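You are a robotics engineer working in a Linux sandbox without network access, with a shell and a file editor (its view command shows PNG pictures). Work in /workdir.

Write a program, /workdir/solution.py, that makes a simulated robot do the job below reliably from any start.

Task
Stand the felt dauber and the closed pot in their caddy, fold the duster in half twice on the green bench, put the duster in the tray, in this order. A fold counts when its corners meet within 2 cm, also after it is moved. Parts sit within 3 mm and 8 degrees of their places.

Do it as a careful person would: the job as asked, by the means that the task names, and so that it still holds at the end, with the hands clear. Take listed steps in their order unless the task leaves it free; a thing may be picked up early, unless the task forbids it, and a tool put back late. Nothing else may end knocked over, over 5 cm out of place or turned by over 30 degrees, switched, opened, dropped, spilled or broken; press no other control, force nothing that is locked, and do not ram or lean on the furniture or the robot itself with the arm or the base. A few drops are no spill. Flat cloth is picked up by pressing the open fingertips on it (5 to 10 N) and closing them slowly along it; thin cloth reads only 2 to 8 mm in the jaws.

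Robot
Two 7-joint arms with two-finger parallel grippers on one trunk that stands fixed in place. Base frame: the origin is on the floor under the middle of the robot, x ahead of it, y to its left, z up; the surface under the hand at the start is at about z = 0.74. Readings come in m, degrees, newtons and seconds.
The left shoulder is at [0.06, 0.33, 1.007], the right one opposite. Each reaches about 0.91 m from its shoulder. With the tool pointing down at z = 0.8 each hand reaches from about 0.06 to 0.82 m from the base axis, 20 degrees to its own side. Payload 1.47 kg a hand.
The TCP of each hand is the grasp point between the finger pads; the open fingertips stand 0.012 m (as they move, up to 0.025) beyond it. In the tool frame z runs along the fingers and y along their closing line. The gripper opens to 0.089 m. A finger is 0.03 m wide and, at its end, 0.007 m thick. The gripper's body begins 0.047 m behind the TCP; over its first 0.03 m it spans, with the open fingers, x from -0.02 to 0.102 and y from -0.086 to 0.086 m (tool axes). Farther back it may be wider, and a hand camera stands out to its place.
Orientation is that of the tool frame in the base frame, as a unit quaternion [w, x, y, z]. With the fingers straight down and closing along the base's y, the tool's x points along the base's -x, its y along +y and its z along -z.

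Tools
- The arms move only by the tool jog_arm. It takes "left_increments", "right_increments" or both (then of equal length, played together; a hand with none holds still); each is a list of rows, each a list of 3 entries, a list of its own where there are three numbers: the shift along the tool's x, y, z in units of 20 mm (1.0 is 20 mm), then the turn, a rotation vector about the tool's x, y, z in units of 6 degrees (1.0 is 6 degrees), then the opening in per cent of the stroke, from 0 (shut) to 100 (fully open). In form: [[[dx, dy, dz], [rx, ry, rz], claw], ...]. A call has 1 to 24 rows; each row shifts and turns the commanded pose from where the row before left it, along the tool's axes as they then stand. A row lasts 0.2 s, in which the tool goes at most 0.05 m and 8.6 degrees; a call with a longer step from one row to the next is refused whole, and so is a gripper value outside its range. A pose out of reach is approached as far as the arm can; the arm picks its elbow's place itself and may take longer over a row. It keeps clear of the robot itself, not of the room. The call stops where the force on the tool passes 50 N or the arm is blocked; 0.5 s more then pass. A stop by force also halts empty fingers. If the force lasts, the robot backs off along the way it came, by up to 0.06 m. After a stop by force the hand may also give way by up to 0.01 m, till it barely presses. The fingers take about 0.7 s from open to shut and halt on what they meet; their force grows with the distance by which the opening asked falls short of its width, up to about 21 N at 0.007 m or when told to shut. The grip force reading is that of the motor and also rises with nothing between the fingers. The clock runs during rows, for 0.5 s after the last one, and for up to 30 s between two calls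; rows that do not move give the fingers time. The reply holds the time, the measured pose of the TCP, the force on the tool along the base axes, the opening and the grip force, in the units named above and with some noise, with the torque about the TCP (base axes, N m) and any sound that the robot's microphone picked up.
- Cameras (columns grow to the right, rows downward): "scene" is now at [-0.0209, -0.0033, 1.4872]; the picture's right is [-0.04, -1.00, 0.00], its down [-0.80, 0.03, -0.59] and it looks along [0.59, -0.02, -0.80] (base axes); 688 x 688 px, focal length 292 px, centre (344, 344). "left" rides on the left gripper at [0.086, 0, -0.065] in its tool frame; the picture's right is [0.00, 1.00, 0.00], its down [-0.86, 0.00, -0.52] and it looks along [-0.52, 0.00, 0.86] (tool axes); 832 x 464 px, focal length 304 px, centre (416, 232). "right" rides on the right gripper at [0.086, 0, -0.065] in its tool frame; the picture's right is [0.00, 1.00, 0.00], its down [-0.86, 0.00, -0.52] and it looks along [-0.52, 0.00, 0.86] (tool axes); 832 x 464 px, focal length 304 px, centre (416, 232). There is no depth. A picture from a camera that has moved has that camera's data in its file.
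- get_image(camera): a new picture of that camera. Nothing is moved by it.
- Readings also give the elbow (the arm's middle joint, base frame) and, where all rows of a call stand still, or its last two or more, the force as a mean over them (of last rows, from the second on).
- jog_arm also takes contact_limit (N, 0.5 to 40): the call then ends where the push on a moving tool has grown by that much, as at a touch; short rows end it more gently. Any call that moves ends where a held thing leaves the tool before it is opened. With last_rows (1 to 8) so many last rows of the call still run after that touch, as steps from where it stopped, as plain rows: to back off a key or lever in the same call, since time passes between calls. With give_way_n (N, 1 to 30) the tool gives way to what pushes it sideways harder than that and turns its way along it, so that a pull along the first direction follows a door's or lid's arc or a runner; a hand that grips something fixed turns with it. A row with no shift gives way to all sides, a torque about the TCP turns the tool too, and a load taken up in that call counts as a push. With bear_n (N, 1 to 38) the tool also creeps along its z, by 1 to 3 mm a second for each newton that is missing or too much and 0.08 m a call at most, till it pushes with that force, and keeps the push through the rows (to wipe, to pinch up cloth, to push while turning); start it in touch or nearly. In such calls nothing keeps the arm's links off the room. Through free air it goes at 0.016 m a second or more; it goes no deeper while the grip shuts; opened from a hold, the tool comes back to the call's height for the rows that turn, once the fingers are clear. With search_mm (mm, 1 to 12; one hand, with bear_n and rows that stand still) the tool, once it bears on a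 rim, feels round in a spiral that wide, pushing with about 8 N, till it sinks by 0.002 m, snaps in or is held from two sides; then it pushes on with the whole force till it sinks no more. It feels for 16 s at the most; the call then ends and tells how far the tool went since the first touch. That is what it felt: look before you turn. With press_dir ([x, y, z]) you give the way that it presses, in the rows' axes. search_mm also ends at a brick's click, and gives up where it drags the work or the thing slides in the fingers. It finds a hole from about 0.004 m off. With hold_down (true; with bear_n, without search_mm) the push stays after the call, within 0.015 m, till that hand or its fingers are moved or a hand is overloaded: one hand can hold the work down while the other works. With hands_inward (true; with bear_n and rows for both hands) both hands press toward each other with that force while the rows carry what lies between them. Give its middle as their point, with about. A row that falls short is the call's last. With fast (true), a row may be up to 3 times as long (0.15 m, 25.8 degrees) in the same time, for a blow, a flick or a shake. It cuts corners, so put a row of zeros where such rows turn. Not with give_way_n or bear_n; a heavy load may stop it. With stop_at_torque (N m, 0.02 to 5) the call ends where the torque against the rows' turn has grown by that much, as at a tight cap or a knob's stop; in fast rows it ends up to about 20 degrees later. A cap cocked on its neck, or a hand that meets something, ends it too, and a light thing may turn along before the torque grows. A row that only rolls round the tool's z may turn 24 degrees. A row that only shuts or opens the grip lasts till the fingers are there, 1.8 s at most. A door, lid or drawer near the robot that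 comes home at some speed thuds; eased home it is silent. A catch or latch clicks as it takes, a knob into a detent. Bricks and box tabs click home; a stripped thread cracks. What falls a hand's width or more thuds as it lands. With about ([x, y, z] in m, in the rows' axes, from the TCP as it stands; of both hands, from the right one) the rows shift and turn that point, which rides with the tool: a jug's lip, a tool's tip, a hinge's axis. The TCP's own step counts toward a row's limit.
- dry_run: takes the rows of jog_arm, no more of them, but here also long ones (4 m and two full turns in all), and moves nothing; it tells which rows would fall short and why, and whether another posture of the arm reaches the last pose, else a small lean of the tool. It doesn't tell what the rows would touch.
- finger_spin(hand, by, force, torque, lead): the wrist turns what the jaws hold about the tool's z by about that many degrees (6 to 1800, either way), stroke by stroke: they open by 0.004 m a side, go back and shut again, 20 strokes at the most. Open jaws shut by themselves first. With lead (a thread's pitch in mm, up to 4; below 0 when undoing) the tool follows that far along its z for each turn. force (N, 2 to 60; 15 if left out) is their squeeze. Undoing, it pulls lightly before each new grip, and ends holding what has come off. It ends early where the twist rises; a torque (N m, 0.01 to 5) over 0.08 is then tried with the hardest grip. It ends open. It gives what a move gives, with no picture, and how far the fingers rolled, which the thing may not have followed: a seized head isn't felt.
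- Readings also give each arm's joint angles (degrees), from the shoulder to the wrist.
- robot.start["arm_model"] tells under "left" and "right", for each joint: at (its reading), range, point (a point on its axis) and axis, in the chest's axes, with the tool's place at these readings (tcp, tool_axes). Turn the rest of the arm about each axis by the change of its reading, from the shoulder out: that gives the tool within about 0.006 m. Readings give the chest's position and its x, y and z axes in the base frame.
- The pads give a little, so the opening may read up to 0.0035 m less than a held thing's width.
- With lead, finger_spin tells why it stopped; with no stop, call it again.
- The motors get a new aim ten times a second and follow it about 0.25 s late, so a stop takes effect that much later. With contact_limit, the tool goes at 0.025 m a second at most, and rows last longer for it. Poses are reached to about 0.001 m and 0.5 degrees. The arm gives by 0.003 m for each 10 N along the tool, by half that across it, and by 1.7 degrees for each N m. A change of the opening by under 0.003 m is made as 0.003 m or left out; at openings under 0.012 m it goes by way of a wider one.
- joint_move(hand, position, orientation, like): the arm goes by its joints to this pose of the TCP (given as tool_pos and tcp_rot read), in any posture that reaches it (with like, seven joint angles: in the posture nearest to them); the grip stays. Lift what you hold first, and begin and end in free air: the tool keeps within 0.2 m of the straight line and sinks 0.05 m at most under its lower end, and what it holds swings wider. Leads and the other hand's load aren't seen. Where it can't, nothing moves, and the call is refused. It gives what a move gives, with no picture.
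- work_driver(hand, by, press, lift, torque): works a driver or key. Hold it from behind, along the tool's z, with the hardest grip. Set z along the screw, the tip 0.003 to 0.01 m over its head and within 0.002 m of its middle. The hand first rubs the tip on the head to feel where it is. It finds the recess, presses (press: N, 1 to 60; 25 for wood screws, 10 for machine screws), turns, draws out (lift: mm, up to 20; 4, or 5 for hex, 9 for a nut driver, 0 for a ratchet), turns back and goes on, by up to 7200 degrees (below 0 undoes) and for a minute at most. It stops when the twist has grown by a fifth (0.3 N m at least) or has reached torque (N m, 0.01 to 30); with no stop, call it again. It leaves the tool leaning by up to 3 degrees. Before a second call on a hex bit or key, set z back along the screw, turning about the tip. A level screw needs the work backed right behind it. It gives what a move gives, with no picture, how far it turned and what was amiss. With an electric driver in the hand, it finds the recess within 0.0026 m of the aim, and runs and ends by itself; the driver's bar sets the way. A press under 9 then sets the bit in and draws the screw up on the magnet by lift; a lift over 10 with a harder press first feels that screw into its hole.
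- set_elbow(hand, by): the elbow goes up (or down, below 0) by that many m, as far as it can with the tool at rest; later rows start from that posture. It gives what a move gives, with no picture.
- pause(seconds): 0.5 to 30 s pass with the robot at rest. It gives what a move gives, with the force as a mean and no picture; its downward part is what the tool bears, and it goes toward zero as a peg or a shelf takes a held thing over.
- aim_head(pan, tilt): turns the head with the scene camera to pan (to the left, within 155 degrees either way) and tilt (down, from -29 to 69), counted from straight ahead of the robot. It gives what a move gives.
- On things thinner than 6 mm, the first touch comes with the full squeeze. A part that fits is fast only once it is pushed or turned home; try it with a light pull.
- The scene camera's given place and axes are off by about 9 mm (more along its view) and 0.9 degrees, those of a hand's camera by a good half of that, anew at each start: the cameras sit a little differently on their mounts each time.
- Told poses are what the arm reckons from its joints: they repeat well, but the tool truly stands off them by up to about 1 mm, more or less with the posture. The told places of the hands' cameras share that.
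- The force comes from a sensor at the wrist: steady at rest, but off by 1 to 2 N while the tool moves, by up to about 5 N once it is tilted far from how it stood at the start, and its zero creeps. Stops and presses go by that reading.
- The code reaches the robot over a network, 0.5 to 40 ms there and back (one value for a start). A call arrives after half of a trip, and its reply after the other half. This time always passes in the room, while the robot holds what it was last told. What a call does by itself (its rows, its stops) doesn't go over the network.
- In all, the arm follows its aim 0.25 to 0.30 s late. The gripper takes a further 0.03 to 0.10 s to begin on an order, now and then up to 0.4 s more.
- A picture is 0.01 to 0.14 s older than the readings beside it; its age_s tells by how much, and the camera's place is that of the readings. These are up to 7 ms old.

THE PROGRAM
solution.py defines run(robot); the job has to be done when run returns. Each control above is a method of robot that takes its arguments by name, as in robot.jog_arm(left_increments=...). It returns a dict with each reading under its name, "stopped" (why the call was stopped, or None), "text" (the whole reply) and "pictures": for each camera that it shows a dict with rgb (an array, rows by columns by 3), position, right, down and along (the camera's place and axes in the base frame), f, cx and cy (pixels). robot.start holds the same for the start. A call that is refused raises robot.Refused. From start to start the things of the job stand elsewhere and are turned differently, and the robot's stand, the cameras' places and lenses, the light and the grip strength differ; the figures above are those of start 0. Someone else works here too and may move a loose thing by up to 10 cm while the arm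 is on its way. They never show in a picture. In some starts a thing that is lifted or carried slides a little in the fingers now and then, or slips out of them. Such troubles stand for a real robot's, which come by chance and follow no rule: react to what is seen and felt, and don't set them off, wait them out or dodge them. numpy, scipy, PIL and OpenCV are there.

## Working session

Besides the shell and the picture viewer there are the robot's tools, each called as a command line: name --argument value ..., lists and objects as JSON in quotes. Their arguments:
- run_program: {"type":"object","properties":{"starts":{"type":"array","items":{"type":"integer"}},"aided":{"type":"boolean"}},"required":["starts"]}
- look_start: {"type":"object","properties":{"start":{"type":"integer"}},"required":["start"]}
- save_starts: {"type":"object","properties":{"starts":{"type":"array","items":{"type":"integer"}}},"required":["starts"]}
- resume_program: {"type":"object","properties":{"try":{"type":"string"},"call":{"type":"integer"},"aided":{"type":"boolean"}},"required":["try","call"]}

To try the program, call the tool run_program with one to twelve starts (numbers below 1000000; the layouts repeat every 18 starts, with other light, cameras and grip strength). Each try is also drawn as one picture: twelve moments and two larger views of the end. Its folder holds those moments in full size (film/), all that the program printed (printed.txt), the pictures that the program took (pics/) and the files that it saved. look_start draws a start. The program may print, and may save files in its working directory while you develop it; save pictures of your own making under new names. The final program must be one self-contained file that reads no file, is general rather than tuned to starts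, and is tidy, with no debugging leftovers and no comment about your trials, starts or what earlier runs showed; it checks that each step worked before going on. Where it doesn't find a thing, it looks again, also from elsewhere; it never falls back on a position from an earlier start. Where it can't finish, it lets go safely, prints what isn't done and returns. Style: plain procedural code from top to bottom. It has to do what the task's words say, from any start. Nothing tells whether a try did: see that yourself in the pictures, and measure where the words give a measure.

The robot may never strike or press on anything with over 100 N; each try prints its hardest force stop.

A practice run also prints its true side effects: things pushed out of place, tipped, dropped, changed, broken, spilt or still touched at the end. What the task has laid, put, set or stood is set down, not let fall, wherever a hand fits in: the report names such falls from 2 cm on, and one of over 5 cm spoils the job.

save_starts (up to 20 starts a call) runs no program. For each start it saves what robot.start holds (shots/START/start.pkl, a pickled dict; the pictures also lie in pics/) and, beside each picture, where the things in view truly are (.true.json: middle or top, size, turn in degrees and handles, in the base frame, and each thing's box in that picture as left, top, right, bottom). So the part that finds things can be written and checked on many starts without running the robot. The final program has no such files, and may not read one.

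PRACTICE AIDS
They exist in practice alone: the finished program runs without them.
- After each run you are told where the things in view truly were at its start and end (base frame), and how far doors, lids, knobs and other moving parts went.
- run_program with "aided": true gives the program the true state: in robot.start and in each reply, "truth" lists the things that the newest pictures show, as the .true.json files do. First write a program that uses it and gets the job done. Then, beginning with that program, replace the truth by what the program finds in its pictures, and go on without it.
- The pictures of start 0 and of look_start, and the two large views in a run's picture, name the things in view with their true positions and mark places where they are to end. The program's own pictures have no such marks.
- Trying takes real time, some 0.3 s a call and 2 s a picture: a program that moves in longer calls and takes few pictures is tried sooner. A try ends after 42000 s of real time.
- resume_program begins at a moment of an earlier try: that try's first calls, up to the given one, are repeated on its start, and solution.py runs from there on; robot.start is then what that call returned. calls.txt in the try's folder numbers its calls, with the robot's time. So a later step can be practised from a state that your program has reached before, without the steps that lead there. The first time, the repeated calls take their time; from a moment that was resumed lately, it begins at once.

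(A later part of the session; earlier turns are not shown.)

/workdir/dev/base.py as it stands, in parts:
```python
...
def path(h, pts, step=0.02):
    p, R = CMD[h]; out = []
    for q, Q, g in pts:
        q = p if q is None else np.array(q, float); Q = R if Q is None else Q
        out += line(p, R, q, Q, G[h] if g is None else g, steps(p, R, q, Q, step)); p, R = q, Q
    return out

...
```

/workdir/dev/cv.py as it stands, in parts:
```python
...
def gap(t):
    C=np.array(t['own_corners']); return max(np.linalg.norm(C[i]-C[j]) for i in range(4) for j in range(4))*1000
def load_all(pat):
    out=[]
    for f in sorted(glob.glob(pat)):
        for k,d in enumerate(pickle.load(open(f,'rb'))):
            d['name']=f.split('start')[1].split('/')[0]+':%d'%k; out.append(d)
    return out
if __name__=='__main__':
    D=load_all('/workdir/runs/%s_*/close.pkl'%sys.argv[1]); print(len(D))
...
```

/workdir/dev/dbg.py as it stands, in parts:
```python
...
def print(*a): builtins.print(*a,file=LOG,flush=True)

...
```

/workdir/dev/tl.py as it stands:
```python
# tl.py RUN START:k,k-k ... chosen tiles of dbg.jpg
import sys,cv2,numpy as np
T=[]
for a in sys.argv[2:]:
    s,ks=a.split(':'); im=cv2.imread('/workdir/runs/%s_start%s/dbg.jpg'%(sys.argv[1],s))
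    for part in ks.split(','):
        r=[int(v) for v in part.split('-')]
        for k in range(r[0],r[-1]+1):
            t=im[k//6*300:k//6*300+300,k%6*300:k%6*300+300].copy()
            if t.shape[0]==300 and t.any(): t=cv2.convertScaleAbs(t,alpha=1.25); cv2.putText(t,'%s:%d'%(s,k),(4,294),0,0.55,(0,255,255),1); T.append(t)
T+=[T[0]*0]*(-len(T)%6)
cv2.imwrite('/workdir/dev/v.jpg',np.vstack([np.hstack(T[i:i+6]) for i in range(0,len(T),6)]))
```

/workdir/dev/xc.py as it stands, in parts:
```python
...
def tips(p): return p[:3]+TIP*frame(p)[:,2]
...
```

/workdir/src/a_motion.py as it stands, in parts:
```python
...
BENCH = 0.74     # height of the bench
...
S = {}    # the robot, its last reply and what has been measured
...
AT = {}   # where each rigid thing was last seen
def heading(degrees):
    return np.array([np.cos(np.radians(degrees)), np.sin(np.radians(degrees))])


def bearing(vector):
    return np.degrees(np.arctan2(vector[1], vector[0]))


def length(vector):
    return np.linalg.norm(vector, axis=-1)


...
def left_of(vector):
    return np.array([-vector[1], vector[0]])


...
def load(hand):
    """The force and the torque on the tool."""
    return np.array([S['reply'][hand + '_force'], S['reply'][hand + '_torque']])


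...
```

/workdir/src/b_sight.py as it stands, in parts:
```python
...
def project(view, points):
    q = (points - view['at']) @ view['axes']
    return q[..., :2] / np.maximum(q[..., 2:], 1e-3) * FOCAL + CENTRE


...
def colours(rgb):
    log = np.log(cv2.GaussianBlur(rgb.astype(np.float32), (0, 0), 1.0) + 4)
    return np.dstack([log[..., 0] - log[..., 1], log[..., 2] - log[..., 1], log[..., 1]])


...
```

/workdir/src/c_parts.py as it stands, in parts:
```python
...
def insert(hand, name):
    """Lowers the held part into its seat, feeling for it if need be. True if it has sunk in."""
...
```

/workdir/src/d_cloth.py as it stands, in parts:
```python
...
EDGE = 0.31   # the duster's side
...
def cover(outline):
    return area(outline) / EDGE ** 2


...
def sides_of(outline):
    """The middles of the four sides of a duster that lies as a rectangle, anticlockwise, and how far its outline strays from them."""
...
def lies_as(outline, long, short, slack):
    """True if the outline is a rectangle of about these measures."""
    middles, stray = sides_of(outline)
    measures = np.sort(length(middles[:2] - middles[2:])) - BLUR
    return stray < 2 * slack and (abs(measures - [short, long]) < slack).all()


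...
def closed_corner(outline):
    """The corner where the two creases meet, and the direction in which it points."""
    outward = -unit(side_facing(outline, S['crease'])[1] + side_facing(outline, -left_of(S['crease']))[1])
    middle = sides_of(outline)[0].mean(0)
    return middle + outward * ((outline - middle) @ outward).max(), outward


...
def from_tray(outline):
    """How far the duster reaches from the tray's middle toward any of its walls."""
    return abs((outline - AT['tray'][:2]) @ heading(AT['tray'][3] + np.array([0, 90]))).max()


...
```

View /workdir/dev/v.jpg

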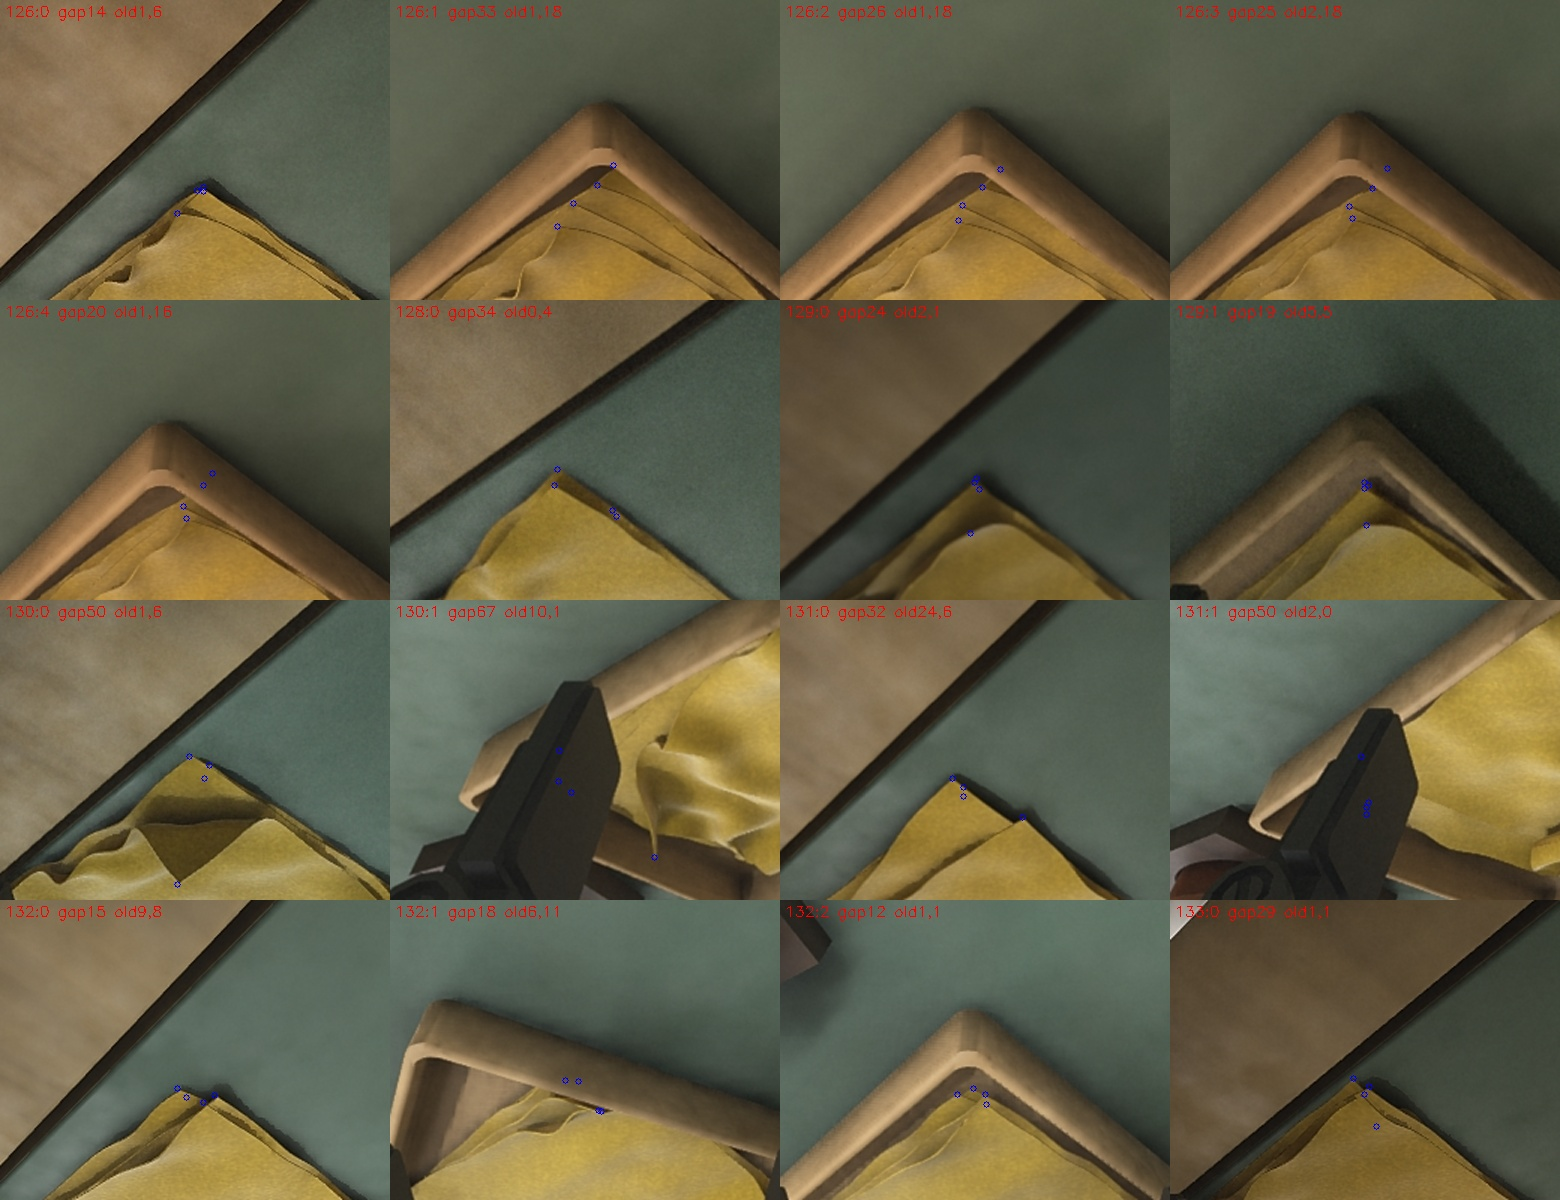

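```bash
cd /workdir/dev; cat > f1.py <<'E'
import sys; sys.path.insert(0,'/workdir/dev')
from cv import *
for run in sys.argv[1:]:
 for f in sorted(glob.glob('/workdir/runs/%s*/data.pkl'%run)):
  D=pickle.load(open(f,'rb'))
  for k in range(1,len(D)):
    d=D[k]; o=d['outline']
    if d['truth'] is None or not lies_as(o,EDGE,EDGE/2,0.016) or cover(D[k-1]['outline'])<0.95: continue
    C=np.array(d['truth']['own_corners']); C=C[np.argsort(C[:,1])]
    F=np.array(D[k-1]['truth']['own_corners']); sd=np.sort([length(F[i]-F[j]) for i in range(4) for j in range(i)])*1000
    out=[]
    for P in (C[:2],C[2:]):
        P=P[np.argsort(P[:,2])]; out.append('%4.0f%4.0f z%2.0f,%2.0f'%(*(1000*(P[1]-P[0])[:2]),*(P[:,2]*1000-740)))
    m,s=sides_of(o); dm=1000*np.sort(length(m[:2]-m[2:]))
    print(run,f.split('start')[1][:-9],'%2d'%k,'flat%3.0f %3.0f'%(sd[0],sd[4]),'R',out[0],'L',out[1],'%.0fx%.0f s%.0f'%(*dm,1000*s),'ok' if lies_as(o,EDGE,EDGE/2,0.008) else '')
E
python3 f1.py 101 118
```

```text
101 108  8 flat295 422 R    2  -2 z 1, 4 L    5  -1 z 1,11 159x317 s6 ok
101 109 15 flat294 410 R    7   8 z 1, 6 L   25  30 z 8,11 160x320 s6 ok
101 110  5 flat296 430 R    4   3 z 1, 2 L    4   1 z 8,10 160x315 s5 ok
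101 111  3 flat304 434 R    5   6 z 3, 3 L   -1   0 z 1, 9 159x316 s7 ok
101 112  9 flat285 420 R    3   2 z 1, 3 L    7   3 z 1, 1 159x317 s3 ok
101 112 23 flat294 422 R    5  13 z 1, 1 L    3  -9 z 1,15 157x322 s6 ok
101 113  5 flat300 427 R   -6   2 z 1,10 L    0  -5 z 1,13 158x315 s8 ok
101 114  5 flat295 424 R   -9 -11 z 9,10 L    5  10 z 1, 2 157x318 s9 ok
101 114 11 flat296 431 R    8  12 z 1, 9 L    0   4 z 1, 9 159x318 s10 ok
101 115  4 flat290 426 R    5   5 z 2, 5 L    3  -4 z 1, 2 157x315 s5 ok
101 116  4 flat301 436 R    5   4 z 3, 3 L   -8   2 z 5, 6 159x316 s7 ok
101 117  6 flat279 413 R   11 -22 z 1,27 L    8   2 z 1, 3 159x321 s8 ok
101 117 22 flat300 429 R   -6   1 z 6, 7 L   -6   3 z 1, 1 158x320 s5 ok
101 124  4 flat303 432 R    5   3 z 1, 4 L   -1  -4 z 1, 5 159x315 s5 ok
101 124 23 flat292 415 R   -1  -2 z 1, 5 L   -3 -20 z 1, 2 159x319 s8 ok
118 126  5 flat306 434 R    7   8 z 4, 4 L    3   4 z 1, 7 159x321 s6 ok
118 127  5 flat300 432 R    5   2 z 1, 1 L    0  -1 z 1, 2 160x314 s7 ok
118 128 15 flat308 441 R    2   3 z 1,13 L    2   2 z 1, 3 161x317 s4 ok
118 129  7 flat308 441 R    5   7 z 2, 2 L    3   3 z 1, 1 159x319 s5 ok
118 130  7 flat301 432 R  -39  25 z 1, 1 L    6   4 z 1, 6 160x315 s10 ok
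118 131  4 flat297 430 R    3   3 z 1, 3 L    1  -1 z 7, 8 159x314 s6 ok
118 132  6 flat306 433 R   -3  -9 z 2, 3 L    1   6 z 1, 7 159x319 s4 ok
118 133 12 flat303 427 R    6  11 z 2, 7 L   12  25 z 1, 1 159x322 s6 ok
118 134  6 flat299 433 R   -9   5 z 1, 3 L   -2 -19 z 3,11 156x311 s9 ok
118 135  5 flat304 433 R    6   6 z 1, 2 L   -2  -3 z 1, 4 159x317 s5 ok
118 136  9 flat297 429 R   -6  -2 z 2, 3 L   10   5 z 1,15 159x318 s5 ok
118 137 15 flat304 435 R    1   4 z 1,17 L    4   3 z 1, 2 160x318 s5 ok
```

```bash
cd /workdir/dev; python3 tl.py 118 130:6-9 133:11-14 134:5-7 128:14-17 129:8-9 131:5-6 2>&1 | tail -3
```

```text
(no output)
```

View /workdir/dev/v.jpg

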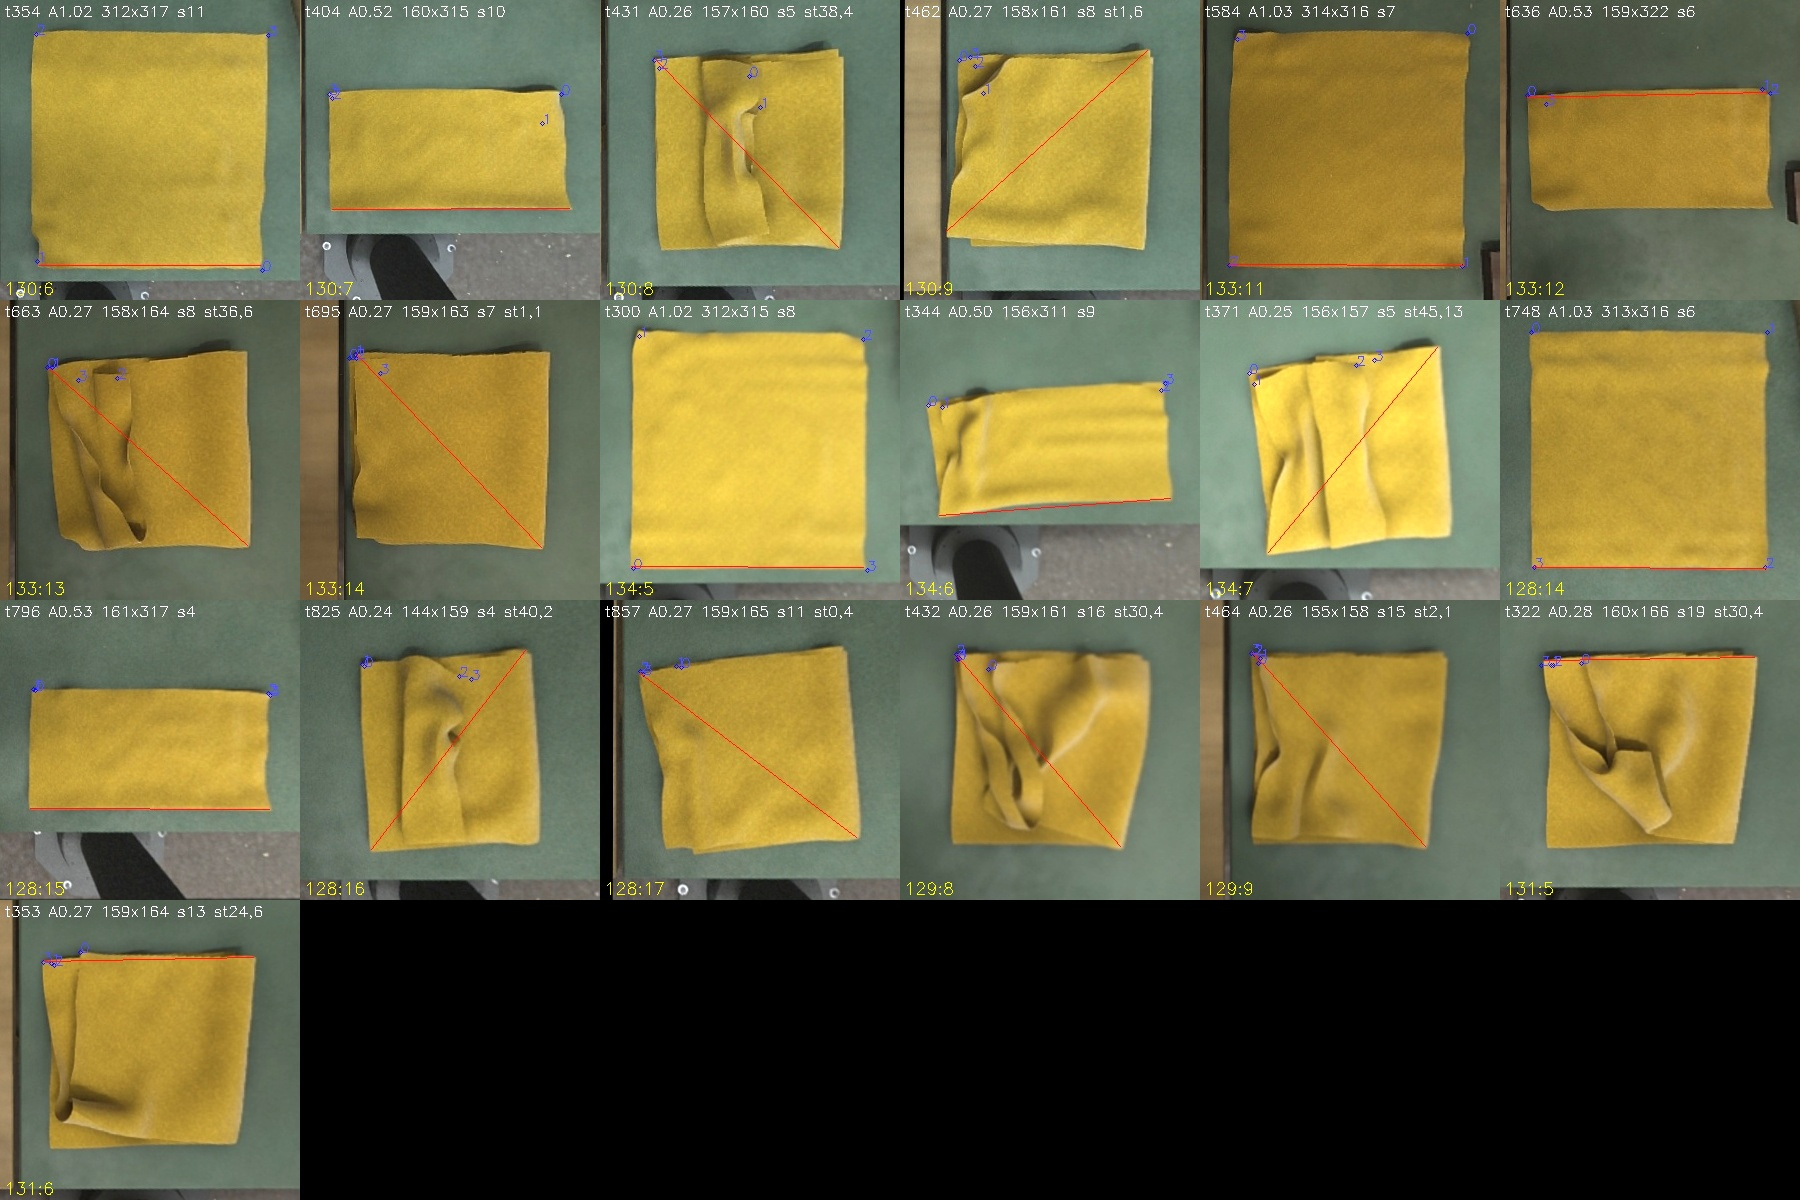

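```bash
cd /workdir/dev; grep -A4 "d60" ../runs/118_start127/log.txt | cut -c1-150| head -8; grep -A4 "d60" ../runs/118_start136/log.txt | cut -c1-150 | head -8; python3 tl.py 118 127:5-16 136:9-14 2>&1 | tail -3
```

```text
t365  pinch_edge True d60 w10.6>10.6 gap 2,5
t374 FOLD_STRIP  
t379 T A0.34 157x207 s98 
t410   span 252 [2.3, 2.3]
t420 SPREAD  
t532  pinch_edge True d60 w9.9>9.9 gap 17,24
t542 FOLD_STRIP  
t547 T A0.34 159x195 s124 
t576   span 205 [3.0, 1.9]
t589 SPREAD  
```

View /workdir/dev/v.jpg

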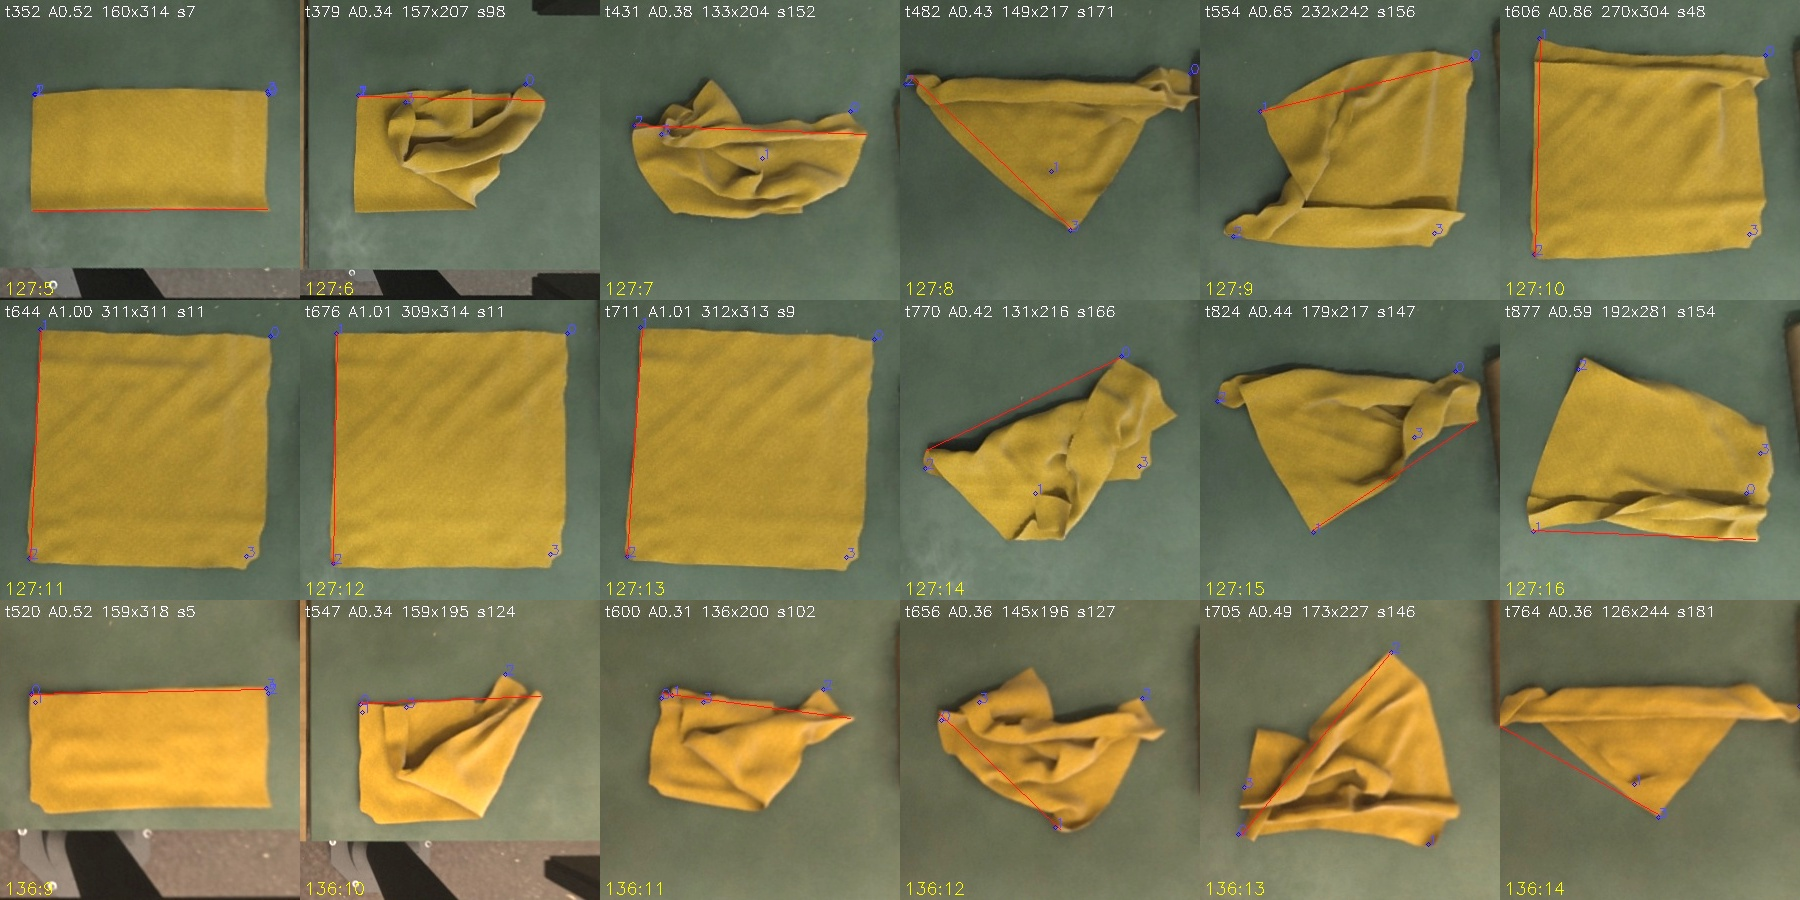

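```bash
cd /workdir; sed -n '/^def pinch_edge/,/^def release/p' src_bak6/d_cloth.py | tail -22; grep -h "pinch_edge" runs/101_*/log.txt runs/087_*/log.txt | sed -E 's/^t[0-9]+ +pinch_edge //; s/ gap.*//' | tr '\n' ';'; cat dev/rs.sh; ls dev/x3[6-9].py dev/x4*.py; cat dev/x39.py
```

```text
    for _ in range(3):
        play({hand: [pose_of(hand, lean=roll + tilt * inward)] * 5}, bear_n=10)
        force, torque = load(hand) - idle
        uneven = -(torque[:2] @ left_of(inward) + 0.02 * force[:2] @ inward) / max(force[2], 5) / (span + 0.007) - 0.05
        if abs(uneven) < 0.15:
            break
        tilt += 1.6 * np.clip(uneven, -0.5, 0.5)
    pinned = AIM[hand][:2] + inward * span / 2

    def drawn_to(gaps):
        return {hand: [pose_of(hand, pinned - inward * gap / 2, lean=roll + tilt * span / max(gap, 0.02) * inward, grip=share(gap)) for gap in gaps]}

    play(drawn_to(np.r_[np.linspace(span, 0, 9)[1:], 0, 0]), bear_n=10)
    thickness = width(hand)
    for force in (4, 3):
        if width(hand) > most:
            play(drawn_to([0.02, 0.02]), bear_n=10)
            play(drawn_to([0.012, 0.006, 0, 0, 0]), bear_n=force)
    return thickness if has_cloth(hand) else release([hand])


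def release(hands, opening=30):
True d42 w7.7>7.7;True d42 w8.7>3.6;True d50 w6.7>6.7;True d42 w5.2>5.2;True d50 w5.6>5.6;True d42 w6.8>6.8;True d50 w3.2>3.2;True d42 w7.5>7.5;True d50 w2.7>2.7;True d42 w6.8>6.8;True d42 w6.5>6.5;True d42 w11.2>11.2;True d42 w2.5>2.5;True d50 w3.1>3.1;True d42 w7.2>7.2;True d50 w3.6>3.6;True d42 w4.7>4.7;True d50 w4.7>4.7;True d42 w2.6>2.6;True d50 w2.9>2.9;True d42 w7.0>7.0;True d50 w2.9>2.9;True d42 w7.1>7.1;True d50 w2.4>2.4;True d42 w7.1>7.1;True d50 w4.8>4.8;True d42 w8.1>3.2;True d42 w7.6>7.6;True d50 w2.4>2.4;True d42 w5.3>5.3;True d50 w2.4>2.4;True d42 w5.6>5.6;True d50 w2.5>2.5;True d42 w12.8>12.5;True d42 w6.4>6.4;True d50 w3.2>3.2;True d42 w6.7>6.7;True d50 w2.5>2.5;True d42 w8.5>3.7;True d50 w2.7>2.7;True d42 w5.0>5.0;True d50 w3.2>3.2;True d42 w8.1>4.5;True d50 w2.4>2.4;True d42 w7.2>7.2;True d50 w3.2>3.2;True d42 w7.6>7.6;True d50 w6.0>6.0;True d42 w8.4>3.2;#!/bin/sh
# rs.sh RUN K experiment 'assignments'
cd /workdir/dev; (echo "$4"; cat xs.py $3) > xx.py; python3 resume.py $1 $2 xx.py
dev/x36.py
dev/x37.py
dev/x38.py
dev/x39.py
dev/x4.py
dev/x40.py
def ears(o):
    m=sides_of(o)[0]; c=m.mean(0); out=[]
    for k in range(4):
        q=m[k]+m[k-1]-c; u=unit(q-c); out.append(((q-c)@u-((o-c)@u).max(),q,u))
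    return out
def brush(hand, pinned, way, reach, force=8):
    straddle(hand, pinned + 0.003 * way, way, 0.006)
    pinned = AIM[hand][:2] - 0.003 * way
    touch([hand])
    play({hand: [AIM[hand]] * 4}, bear_n=force)
    play({hand: [pose_of(hand, pinned + gap / 2 * way, grip=share(gap)) for gap in np.r_[np.linspace(0.006, reach, 14), reach]]}, bear_n=force)
    snap(hand,'brushed')
    rise(hand, 0.86)
def experiment():
    o=see_duster(S['patch'])
    for k in range(2):
        e,q,u=max(ears(o),key=lambda a:a[0]); log('ear',e,gaps())
        hand=min(SIDE,key=lambda h: length(q-shoulder(h)[:2]))
        s=q-(e+0.005)*u
        straddle(hand,s,u,0); touch([hand]); play({hand:[AIM[hand]]*4},bear_n=8); snap(hand,'on')
        travel({hand:[pose_of(hand,s-0.015*u)]},0.005,bear_n=8); snap(hand,'15')
        travel({hand:[pose_of(hand,s-0.04*u)]},0.005,bear_n=8); snap(hand,'40')
        rise(hand,0.8); snap(hand,'off')
        o=see_duster(S['patch'])
    log(gaps())
```

```bash
cd /workdir; sed -n '/^def look/,/^def find_bench/p' src/b_sight.py | head -70
```

```text
def look(hand):
    """A new view from the hand's camera: its place, its axes and its colours."""
    picture = S['robot'].get_image(camera=hand)['pictures'][hand]
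    tool = np.array([picture['right'], picture['down'], picture['along']]).T @ CAMERA_AXES.T
    camera = mounted(S[hand + ' mount'])
    return {'at': pos(hand) + tool @ camera['at'], 'axes': tool @ camera['axes'],
            'colour': colours(picture['rgb']) - S[hand + ' green']}


def chart(view, image, centre, half, z, cell):
    """An image of the view, redrawn as a map of the plane at height z; and the places of the map's cells."""
    steps = np.arange(-half, half, cell)
    grid = np.stack(np.meshgrid(centre[0] + steps, centre[1] + steps, [z], indexing='ij'), -1)[:, :, 0]
    return cv2.remap(image, project(view, grid).astype(np.float32), None, cv2.INTER_LINEAR), grid


def placed(points, place):
    """A place is [x, y, z of the foot, turn]."""
    c, s = heading(place[3])
    return points @ np.array([[c, s, 0], [-s, c, 0], [0, 0, 1]]) + place[:3]


def outline(view, name, place):
    """The points of a thing that lie on its outline in the view, their pixels and their outward normals."""
    points = THINGS[name][0].copy()
    if abs(place[2] - BENCH - SEATS['pot'][2]) < 0.001:
        points[:, 2] = np.maximum(points[:, 2], HOLE)
    uv = project(view, placed(points, place))
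    hull = cv2.convexHull(uv.astype(np.float32))[:, 0].astype(float)
    normals = (np.roll(hull, -1, 0) - hull)[:, ::-1] * [1, -1]
    normals /= np.linalg.norm(normals, axis=1, keepdims=True) + 1e-9
    beyond = uv @ normals.T - (hull * normals).sum(1)
    on = beyond.max(1) > -0.25
    return points[on], uv[on], normals[beyond[on].argmax(1)]


def pixels_per_mm(view, place):
    return FOCAL / 1000 / max((place[:3] - view['at']) @ view['axes'][:, 2], 0.03)


def match(view, name, place):
    """How well the view shows that thing at that place, from below 0 to about 1."""
    _, uv, normals = outline(view, name, place)
    gap = 1.5 + 1.5 * pixels_per_mm(view, place)
    inside, outside = (like(sample(view['colour'], uv + s * gap * normals), THINGS[name][1]) ** 0.25 for s in (-1, 1))
    seen = (np.abs(uv - CENTRE) < CENTRE).all(1)
    score = np.mean(seen * np.minimum(inside, 2 * (inside - outside)).clip(-0.5))
    if name in ('pot', 'lid'):
        top = placed(turned([(33 if name == 'pot' else 18, 11)]), place)
        colour = sample(view['colour'], project(view, top))
        wax = np.mean(like(colour, WAX) > like(colour, CLAY))
        score *= np.clip(3 * wax if name == 'pot' else 1 - 3 * wax, 0.2, 1)
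    return score


def fit(view, name, place):
    """Moves the place till the thing's outline lies on the edges of the picture."""
    free = [0, 1, 3] if THINGS[name][3] else [0, 1]
    place, scale = np.array(place, float), pixels_per_mm(view, np.array(place))
    cool = view['colour'] @ np.float32([-1, 0, -0.5 if 'dauber' in name else 0])
    for reach in (3 + 7 * scale, 2 + 3 * scale, 2.5):
        points, uv, normals = outline(view, name, place)
        seen, rise = step_along(cool, uv, normals, reach)
        weight = np.clip(rise / 0.06, 0, 1) * (np.abs(uv - CENTRE) < CENTRE - 3).all(1)

        def miss(x):
            trial = place.copy()
            trial[free] += x[:-1]
            return np.r_[weight * (((project(view, placed(points, trial)) - seen) * normals).sum(1) + x[-1]), 2 * x[-1], 0.01 * x[:-1]]
```

```bash
cd /workdir; sed -n '/^def colours/,/^def /p' src/b_sight.py | head -12; cd dev; cat > em.py <<'E'
import sys; sys.path.insert(0,'/workdir/dev')
from cv import *
D=load_all('/workdir/runs/101_*/close.pkl')+load_all('/workdir/runs/118_*/close.pkl')
def prep(d):
    v=dict(d['view']); v['colour']=colours(d['rgb'])-d['green'][d['hand']]; S['crease']=d['crease']; AT.update(d['AT'])
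    o=d['outline']; c,out=closed_corner(o); corner=2*sides_of(o)[0].mean(0)-c
    return v,corner,out
def patch_of(v,corner,out,z):
    a,b=np.meshgrid(np.arange(-0.025,0.065,0.0005),np.arange(-0.05,0.05,0.0005),indexing='ij')
    spots=corner+a[...,None]*out+b[...,None]*left_of(out)
    return cv2.remap(v['colour'],project(v,np.dstack([spots,np.full(a.shape,z)])).astype(np.float32),None,cv2.INTER_LINEAR)
def edges(light):
    best=np.zeros_like(light); y,x=np.mgrid[-12:13,-12:13]
    for deg in range(-75,76,10):
        c,s=heading(deg); across=y*c+x*s; along=x*c-y*s
        k=across*np.exp(-across**2/2/1.2**2-along**2/2/6**2)/1.2**3-across*np.exp(-across**2/2/4**2-along**2/2/6**2)/4**3
        k/=k[across>0].clip(0).sum()
        best=np.maximum(best,cv2.filter2D(light,-1,k.astype(np.float32)))
    return best
if __name__=='__main__':
  T=[]
  for d in D[int(sys.argv[1]):int(sys.argv[2])]:
    v,corner,out=prep(d); z=BENCH+(0.011 if from_tray(d['outline'])<0.15 else 0.006)
    P=patch_of(v,corner,out,z); E=edges(P[...,2].astype(np.float32))
    im=np.repeat(np.clip(E*2000,0,255).astype(np.uint8)[...,None],3,2)
    for q in d['truth']['own_corners']:
        q=np.array(q); q=v['at']+(q-v['at'])*(z-v['at'][2])/(q[2]-v['at'][2]); r=q[:2]-corner
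        cv2.circle(im,(int((r@left_of(out)+0.05)*2000),int((r@out+0.025)*2000)),2,(0,0,255),-1)
    cv2.putText(im,'%s g%.0f'%(d['name'],gap(d['truth'])),(2,12),0,0.45,(0,255,255),1); T.append(im)
  T+=[np.zeros_like(T[0])]*(-len(T)%9)
  cv2.imwrite('/workdir/dev/v.jpg',np.vstack([np.hstack(T[k:k+9]) for k in range(0,len(T),9)]))
E
python3 em.py 0 67
```

```text
def colours(rgb):
    log = np.log(cv2.GaussianBlur(rgb.astype(np.float32), (0, 0), 1.0) + 4)
    return np.dstack([log[..., 0] - log[..., 1], log[..., 2] - log[..., 1], log[..., 1]])


def like(colour, kind):
```

View /workdir/dev/v.jpg

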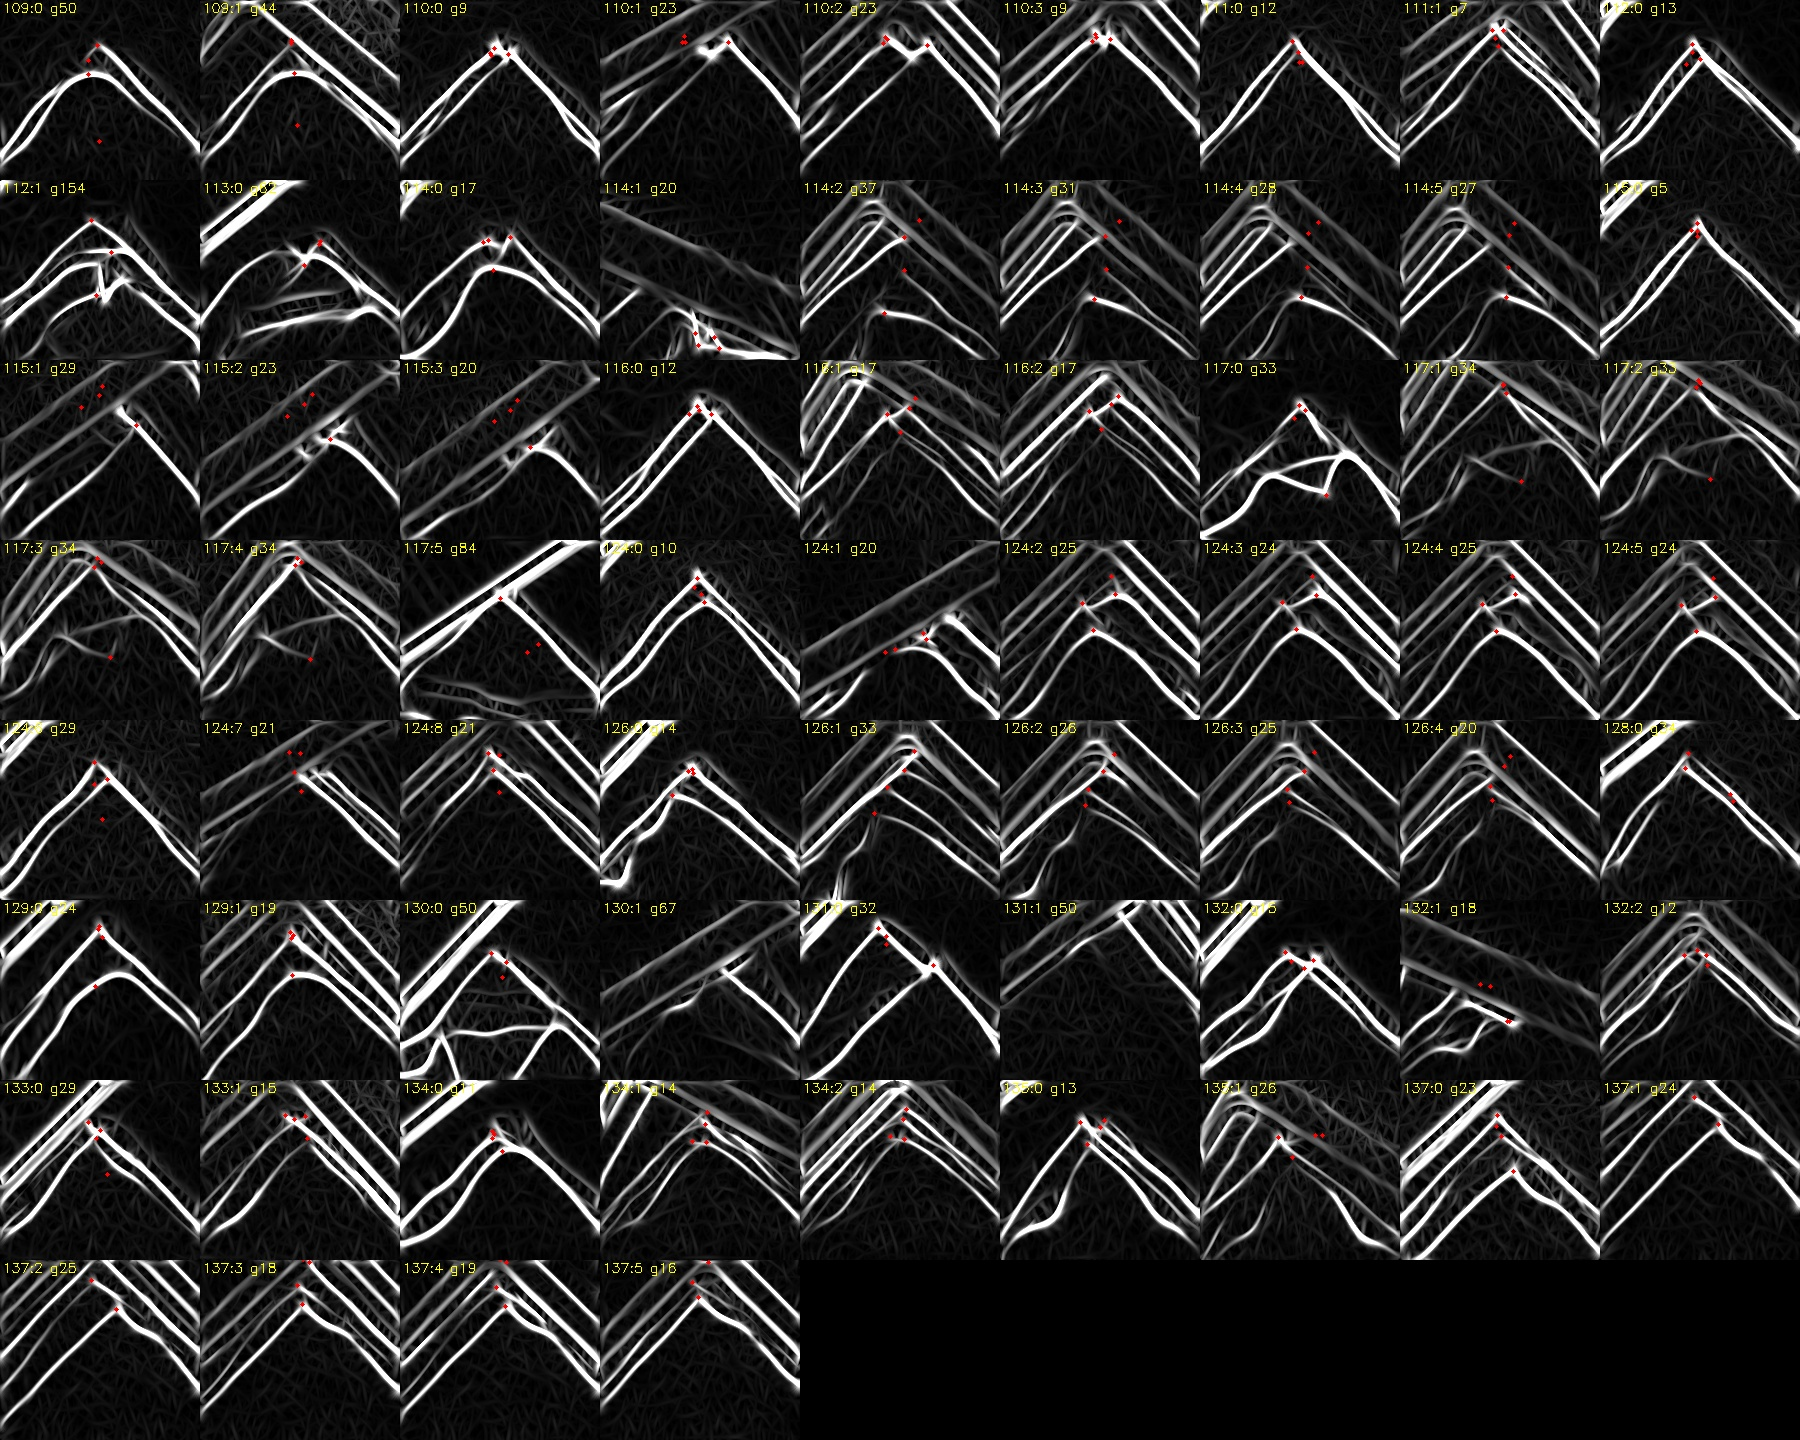

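```bash
cd /workdir/dev; cat > em2.py <<'E'
from em import *
def est(d,T=0.03,ang=33,m0=12):
    v,corner,out=prep(d); z=BENCH+(0.011 if from_tray(d['outline'])<0.15 else 0.006)
    P=patch_of(v,corner,out,z); E=edges(P[...,2].astype(np.float32))
    y,x=np.mgrid[0:61,-50:51]; K=(abs(x)<=y*np.tan(np.radians(ang))).astype(np.float32)
    mass=cv2.filter2D((E>T).astype(np.float32),-1,K,anchor=(50,0),borderType=cv2.BORDER_CONSTANT)
    n,lab=cv2.connectedComponents((mass<m0).astype(np.uint8)); l=lab[-1,100]
    r,c=np.argwhere(lab==l)[0]
    top=corner+(r*0.0005-0.025-0.003)*out+(c*0.0005-0.05)*left_of(out)
    o=d['outline']; tips=np.array([o[np.argmax(o@heading(bearing(-out)+a))] for a in (-30,0,30)])
    C=np.array(d['truth']['own_corners']); ti=np.argmin(length(C[:,:2]-top))
    cc=closed_corner(o)[0]; sides=[o[np.argmax(o@(s*left_of(out)))] for s in (-1,1)]
    return length(tips-top).max()*1000,1000*(C[ti,:2]-top)@np.array([out,left_of(out)]).T,[1000*length(tips[1]-q) for q in sides+[cc]],1000*length(C[:,:2]-tips[1]).min()
if __name__=='__main__':
  R=sorted([(gap(d['truth']),d['name'],'T' if from_tray(d['outline'])<0.15 else 'B',*est(d)) for d in D],key=lambda r:r[0])
  for r in R: print('g%3.0f %-6s %s est%3.0f  toperr%3.0f%3.0f  L%4.0f%4.0f%4.0f tip%2.0f'%(*r[:4],*r[4],*r[5],r[6]))
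E
python3 em2.py | paste - - | expand -t 2
```

```text
Traceback (most recent call last):
  File "/workdir/dev/em2.py", line 15, in <module>
    R=sorted([(gap(d['truth']),d['name'],'T' if from_tray(d['outline'])<0.15 else 'B',*est(d)) for d in D],key=lambda r:r[0])
                                                ~~~~~~~~~^^^^^^^^^^^^^^
  File "<string>", line 1116, in from_tray
KeyError: 'tray'
```

```bash
cd /workdir/dev; sed -i "s/^def prep/AT.update(D[0]['AT'])\ndef prep/" em.py; sed -i "s/'T' if from_tray(d\['outline'\])<0.15 else 'B'/AT.update(d['AT']) or ('T' if from_tray(d['outline'])<0.15 else 'B')/" em2.py; python3 em2.py | paste - - | expand -t 2
```

```text
g  5 115:0  B est  4  toperr -0 -3  L 157 152 220 tip 1 g  7 111:1  T est  5  toperr  1 -0  L 158 163 219 tip 2
g  9 110:3  T est  7  toperr  2 -0  L 159 155 212 tip 3 g  9 110:0  B est  7  toperr  2 -1  L 160 153 220 tip 3
g 10 124:0  B est  8  toperr  0  0  L 158 155 220 tip 1 g 11 134:0  B est  8  toperr -3 -2  L 160 151 215 tip 5
g 12 116:0  B est  8  toperr  2 -1  L 160 156 220 tip 2 g 12 111:0  B est  5  toperr  2 -3  L 154 163 225 tip 1
g 12 132:2  T est 14  toperr -2  1  L 159 152 223 tip 2 g 13 112:0  B est  6  toperr  1 -1  L 159 156 226 tip 0
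g 13 135:0  B est 15  toperr -3 -6  L 146 166 217 tip 2 g 14 134:2  T est 11  toperr -2  2  L 164 159 215 tip 3
g 14 126:0  B est 12  toperr -1 -4  L 156 158 219 tip 0 g 14 134:1  T est 11  toperr -2  2  L 164 158 219 tip 2
g 15 133:1  T est 11  toperr  3  1  L 154 162 220 tip 1 g 15 132:0  B est 12  toperr -2 -0  L 165 149 222 tip 2
g 16 137:5  T est 16  toperr -4  1  L 157 160 205 tip 2 g 17 114:0  B est 13  toperr -6 -1  L 151 160 216 tip 2
g 17 116:1  T est 16  toperr  1 -0  L 173 156 226 tip 3 g 17 116:2  T est 15  toperr  1 -1  L 174 156 223 tip 2
g 18 137:3  T est 18  toperr -4  1  L 157 158 206 tip 2 g 18 132:1  T est 39  toperr -2-19  L 147 154 216 tip 1
g 19 129:1  T est 15  toperr -8 -1  L 159 163 223 tip 2 g 19 137:4  T est 18  toperr -4  1  L 157 158 206 tip 1
g 20 114:1  T est102  toperr -3 36  L 156 142 209 tip 2 g 20 124:1  T est 29  toperr -4  4  L 152 148 221 tip 4
g 20 115:3  T est 16  toperr -6 -4  L 155 145 216 tip 2 g 20 126:4  T est 16  toperr  2 -2  L 173 156 224 tip 1
g 21 124:8  T est  6  toperr -0  1  L 154 158 214 tip 3 g 21 124:7  T est  7  toperr -2 -0  L 157 160 215 tip 1
g 23 115:2  T est 17  toperr -3 -2  L 156 151 219 tip 2 g 23 110:2  T est 20  toperr  3  1  L 157 159 211 tip 2
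g 23 110:1  T est 22  toperr  3  1  L 151 161 212 tip 2 g 23 137:0  B est 22  toperr -3  2  L 156 158 220 tip 2
g 24 137:1  T est 23  toperr -5  2  L 155 162 207 tip 2 g 24 124:5  T est 23  toperr -1  0  L 178 160 230 tip 1
g 24 124:3  T est 24  toperr -0  1  L 181 159 230 tip 1 g 24 129:0  B est 19  toperr-11 -6  L 158 158 215 tip 1
g 25 126:3  T est 21  toperr  1 -2  L 177 155 226 tip 1 g 25 124:4  T est 24  toperr -1  1  L 181 160 230 tip 1
g 25 137:2  T est 24  toperr -3  1  L 157 163 207 tip 2 g 25 124:2  T est 25  toperr -1  1  L 155 160 230 tip 2
g 26 126:2  T est 24  toperr -0 -3  L 159 156 226 tip 0 g 26 135:1  T est 21  toperr  0 -2  L 181 155 223 tip 1
g 27 114:5  T est 29  toperr -7  0  L 148 157 227 tip 1 g 28 114:4  T est 30  toperr -8 -1  L 151 157 227 tip 3
g 29 124:6  B est  7  toperr  1  0  L 153 157 223 tip 2 g 29 133:0  B est  8  toperr  1  3  L 151 159 223 tip 1
g 29 115:1  T est 23  toperr  4  1  L 156 162 225 tip 1 g 31 114:3  T est 35  toperr -8 -3  L 156 156 230 tip 1
g 32 131:0  B est 32  toperr  1 -0  L 154 174 218 tip 1 g 33 117:0  B est 34  toperr  0-16  L 157 154 220 tip 1
g 33 126:1  T est 29  toperr -0 -5  L 160 156 226 tip 1 g 33 117:2  T est 28  toperr  4-14  L 161 159 215 tip 1
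g 34 117:3  T est 30  toperr  4-15  L 161 159 215 tip 2 g 34 128:0  B est  2  toperr  2  1  L 147 169 226 tip 2
g 34 117:1  T est 32  toperr  3-14  L 158 157 215 tip 1 g 34 117:4  T est 31  toperr  4-15  L 159 160 215 tip 1
g 37 114:2  T est 66  toperr -9 36  L 156 152 230 tip 1 g 44 109:1  T est  8  toperr -2 -0  L 157 159 224 tip 1
g 50 131:1  T est  7  toperr 87-107  L 183 157 218 tip139 g 50 130:0  B est 44  toperr-16-28  L 145 157 218 tip 1
g 50 109:0  B est  9  toperr -1 -0  L 155 161 227 tip 2 g 62 113:0  B est 60  toperr-16-31  L 139 144 211 tip 2
g 67 130:1  T est 15  toperr114-70  L 154 158 222 tip133  g 84 117:5  B est 44  toperr -5 -7  L 149 162 233 tip 2
g154 112:1  B est 33  toperr-22  3  L 147 153 209 tip 1 
```

```bash
cd /workdir/dev; python3 tl.py 118 130:9-12 131:6-9 128:17-20 2>&1 | tail -3; sed -n '/OPEN_HEM/,$p' ../runs/118_start131/log.txt | cut -c1-140
```

```text
t348 OPEN_HEM  gap 32
t353 T A0.27 159x164 s13 st24,6 gap 32 top 35 (539 229 6)(530 253 1)(528 251 3)(531 260 3)
t374 SLIDE  
t380 T A0.28 163x172 s14 st5,2 gap 47 top 29 (696 124 5)(654 120 3)(656 118 3)(649 118 4)
t380  find tray (710 -245) 21 sc0.57 err(3 -1) 
t395 SLIDE  
t401 T A0.28 165x170 s14 st5,1 gap 48 top 30 (691 72 5)(662 42 3)(665 41 4)(659 36 4)
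t401  find tray (710 -245) 20 sc0.53 err(3 -1) 
t422  pinch_edge True d50 w5.7>5.7 gap 46
t435 DRAW_IN  
t435   plan (-1, 12)
t440 T A0.29 167x173 s25 st2,0 gap 50 top 30 (623 -186 6)(606 -219 7)(604 -221 8)(598 -229 6)
t443  find tray (707 -244) 20 sc0.96 err(0 0) 
t443 LAY_IN_TRAY True 
t448  find caddy (514 -269) 277 sc0.80 err(1 -2) 
t448  find dauber (518 -311) 0 sc0.90 err(0 -1) 
t448 seated right dauber True (514 -276 900) w88.8 F [0.0, -0.0, -0.0] (518 -310) foot 744.0 tilt 0
t448 STOW dauber True
t450  find caddy (513 -269) 277 sc0.82 err(0 -2) 
t450  find lid (510 -240) 0 sc0.69 err(0 -1) 
t450 seated right lid True (514 -276 900) w88.8 F [0.0, 0.0, -0.0] (510 -239) foot 774.0 tilt 0
t450 STOW lid True
t450 DO_JOB  
```

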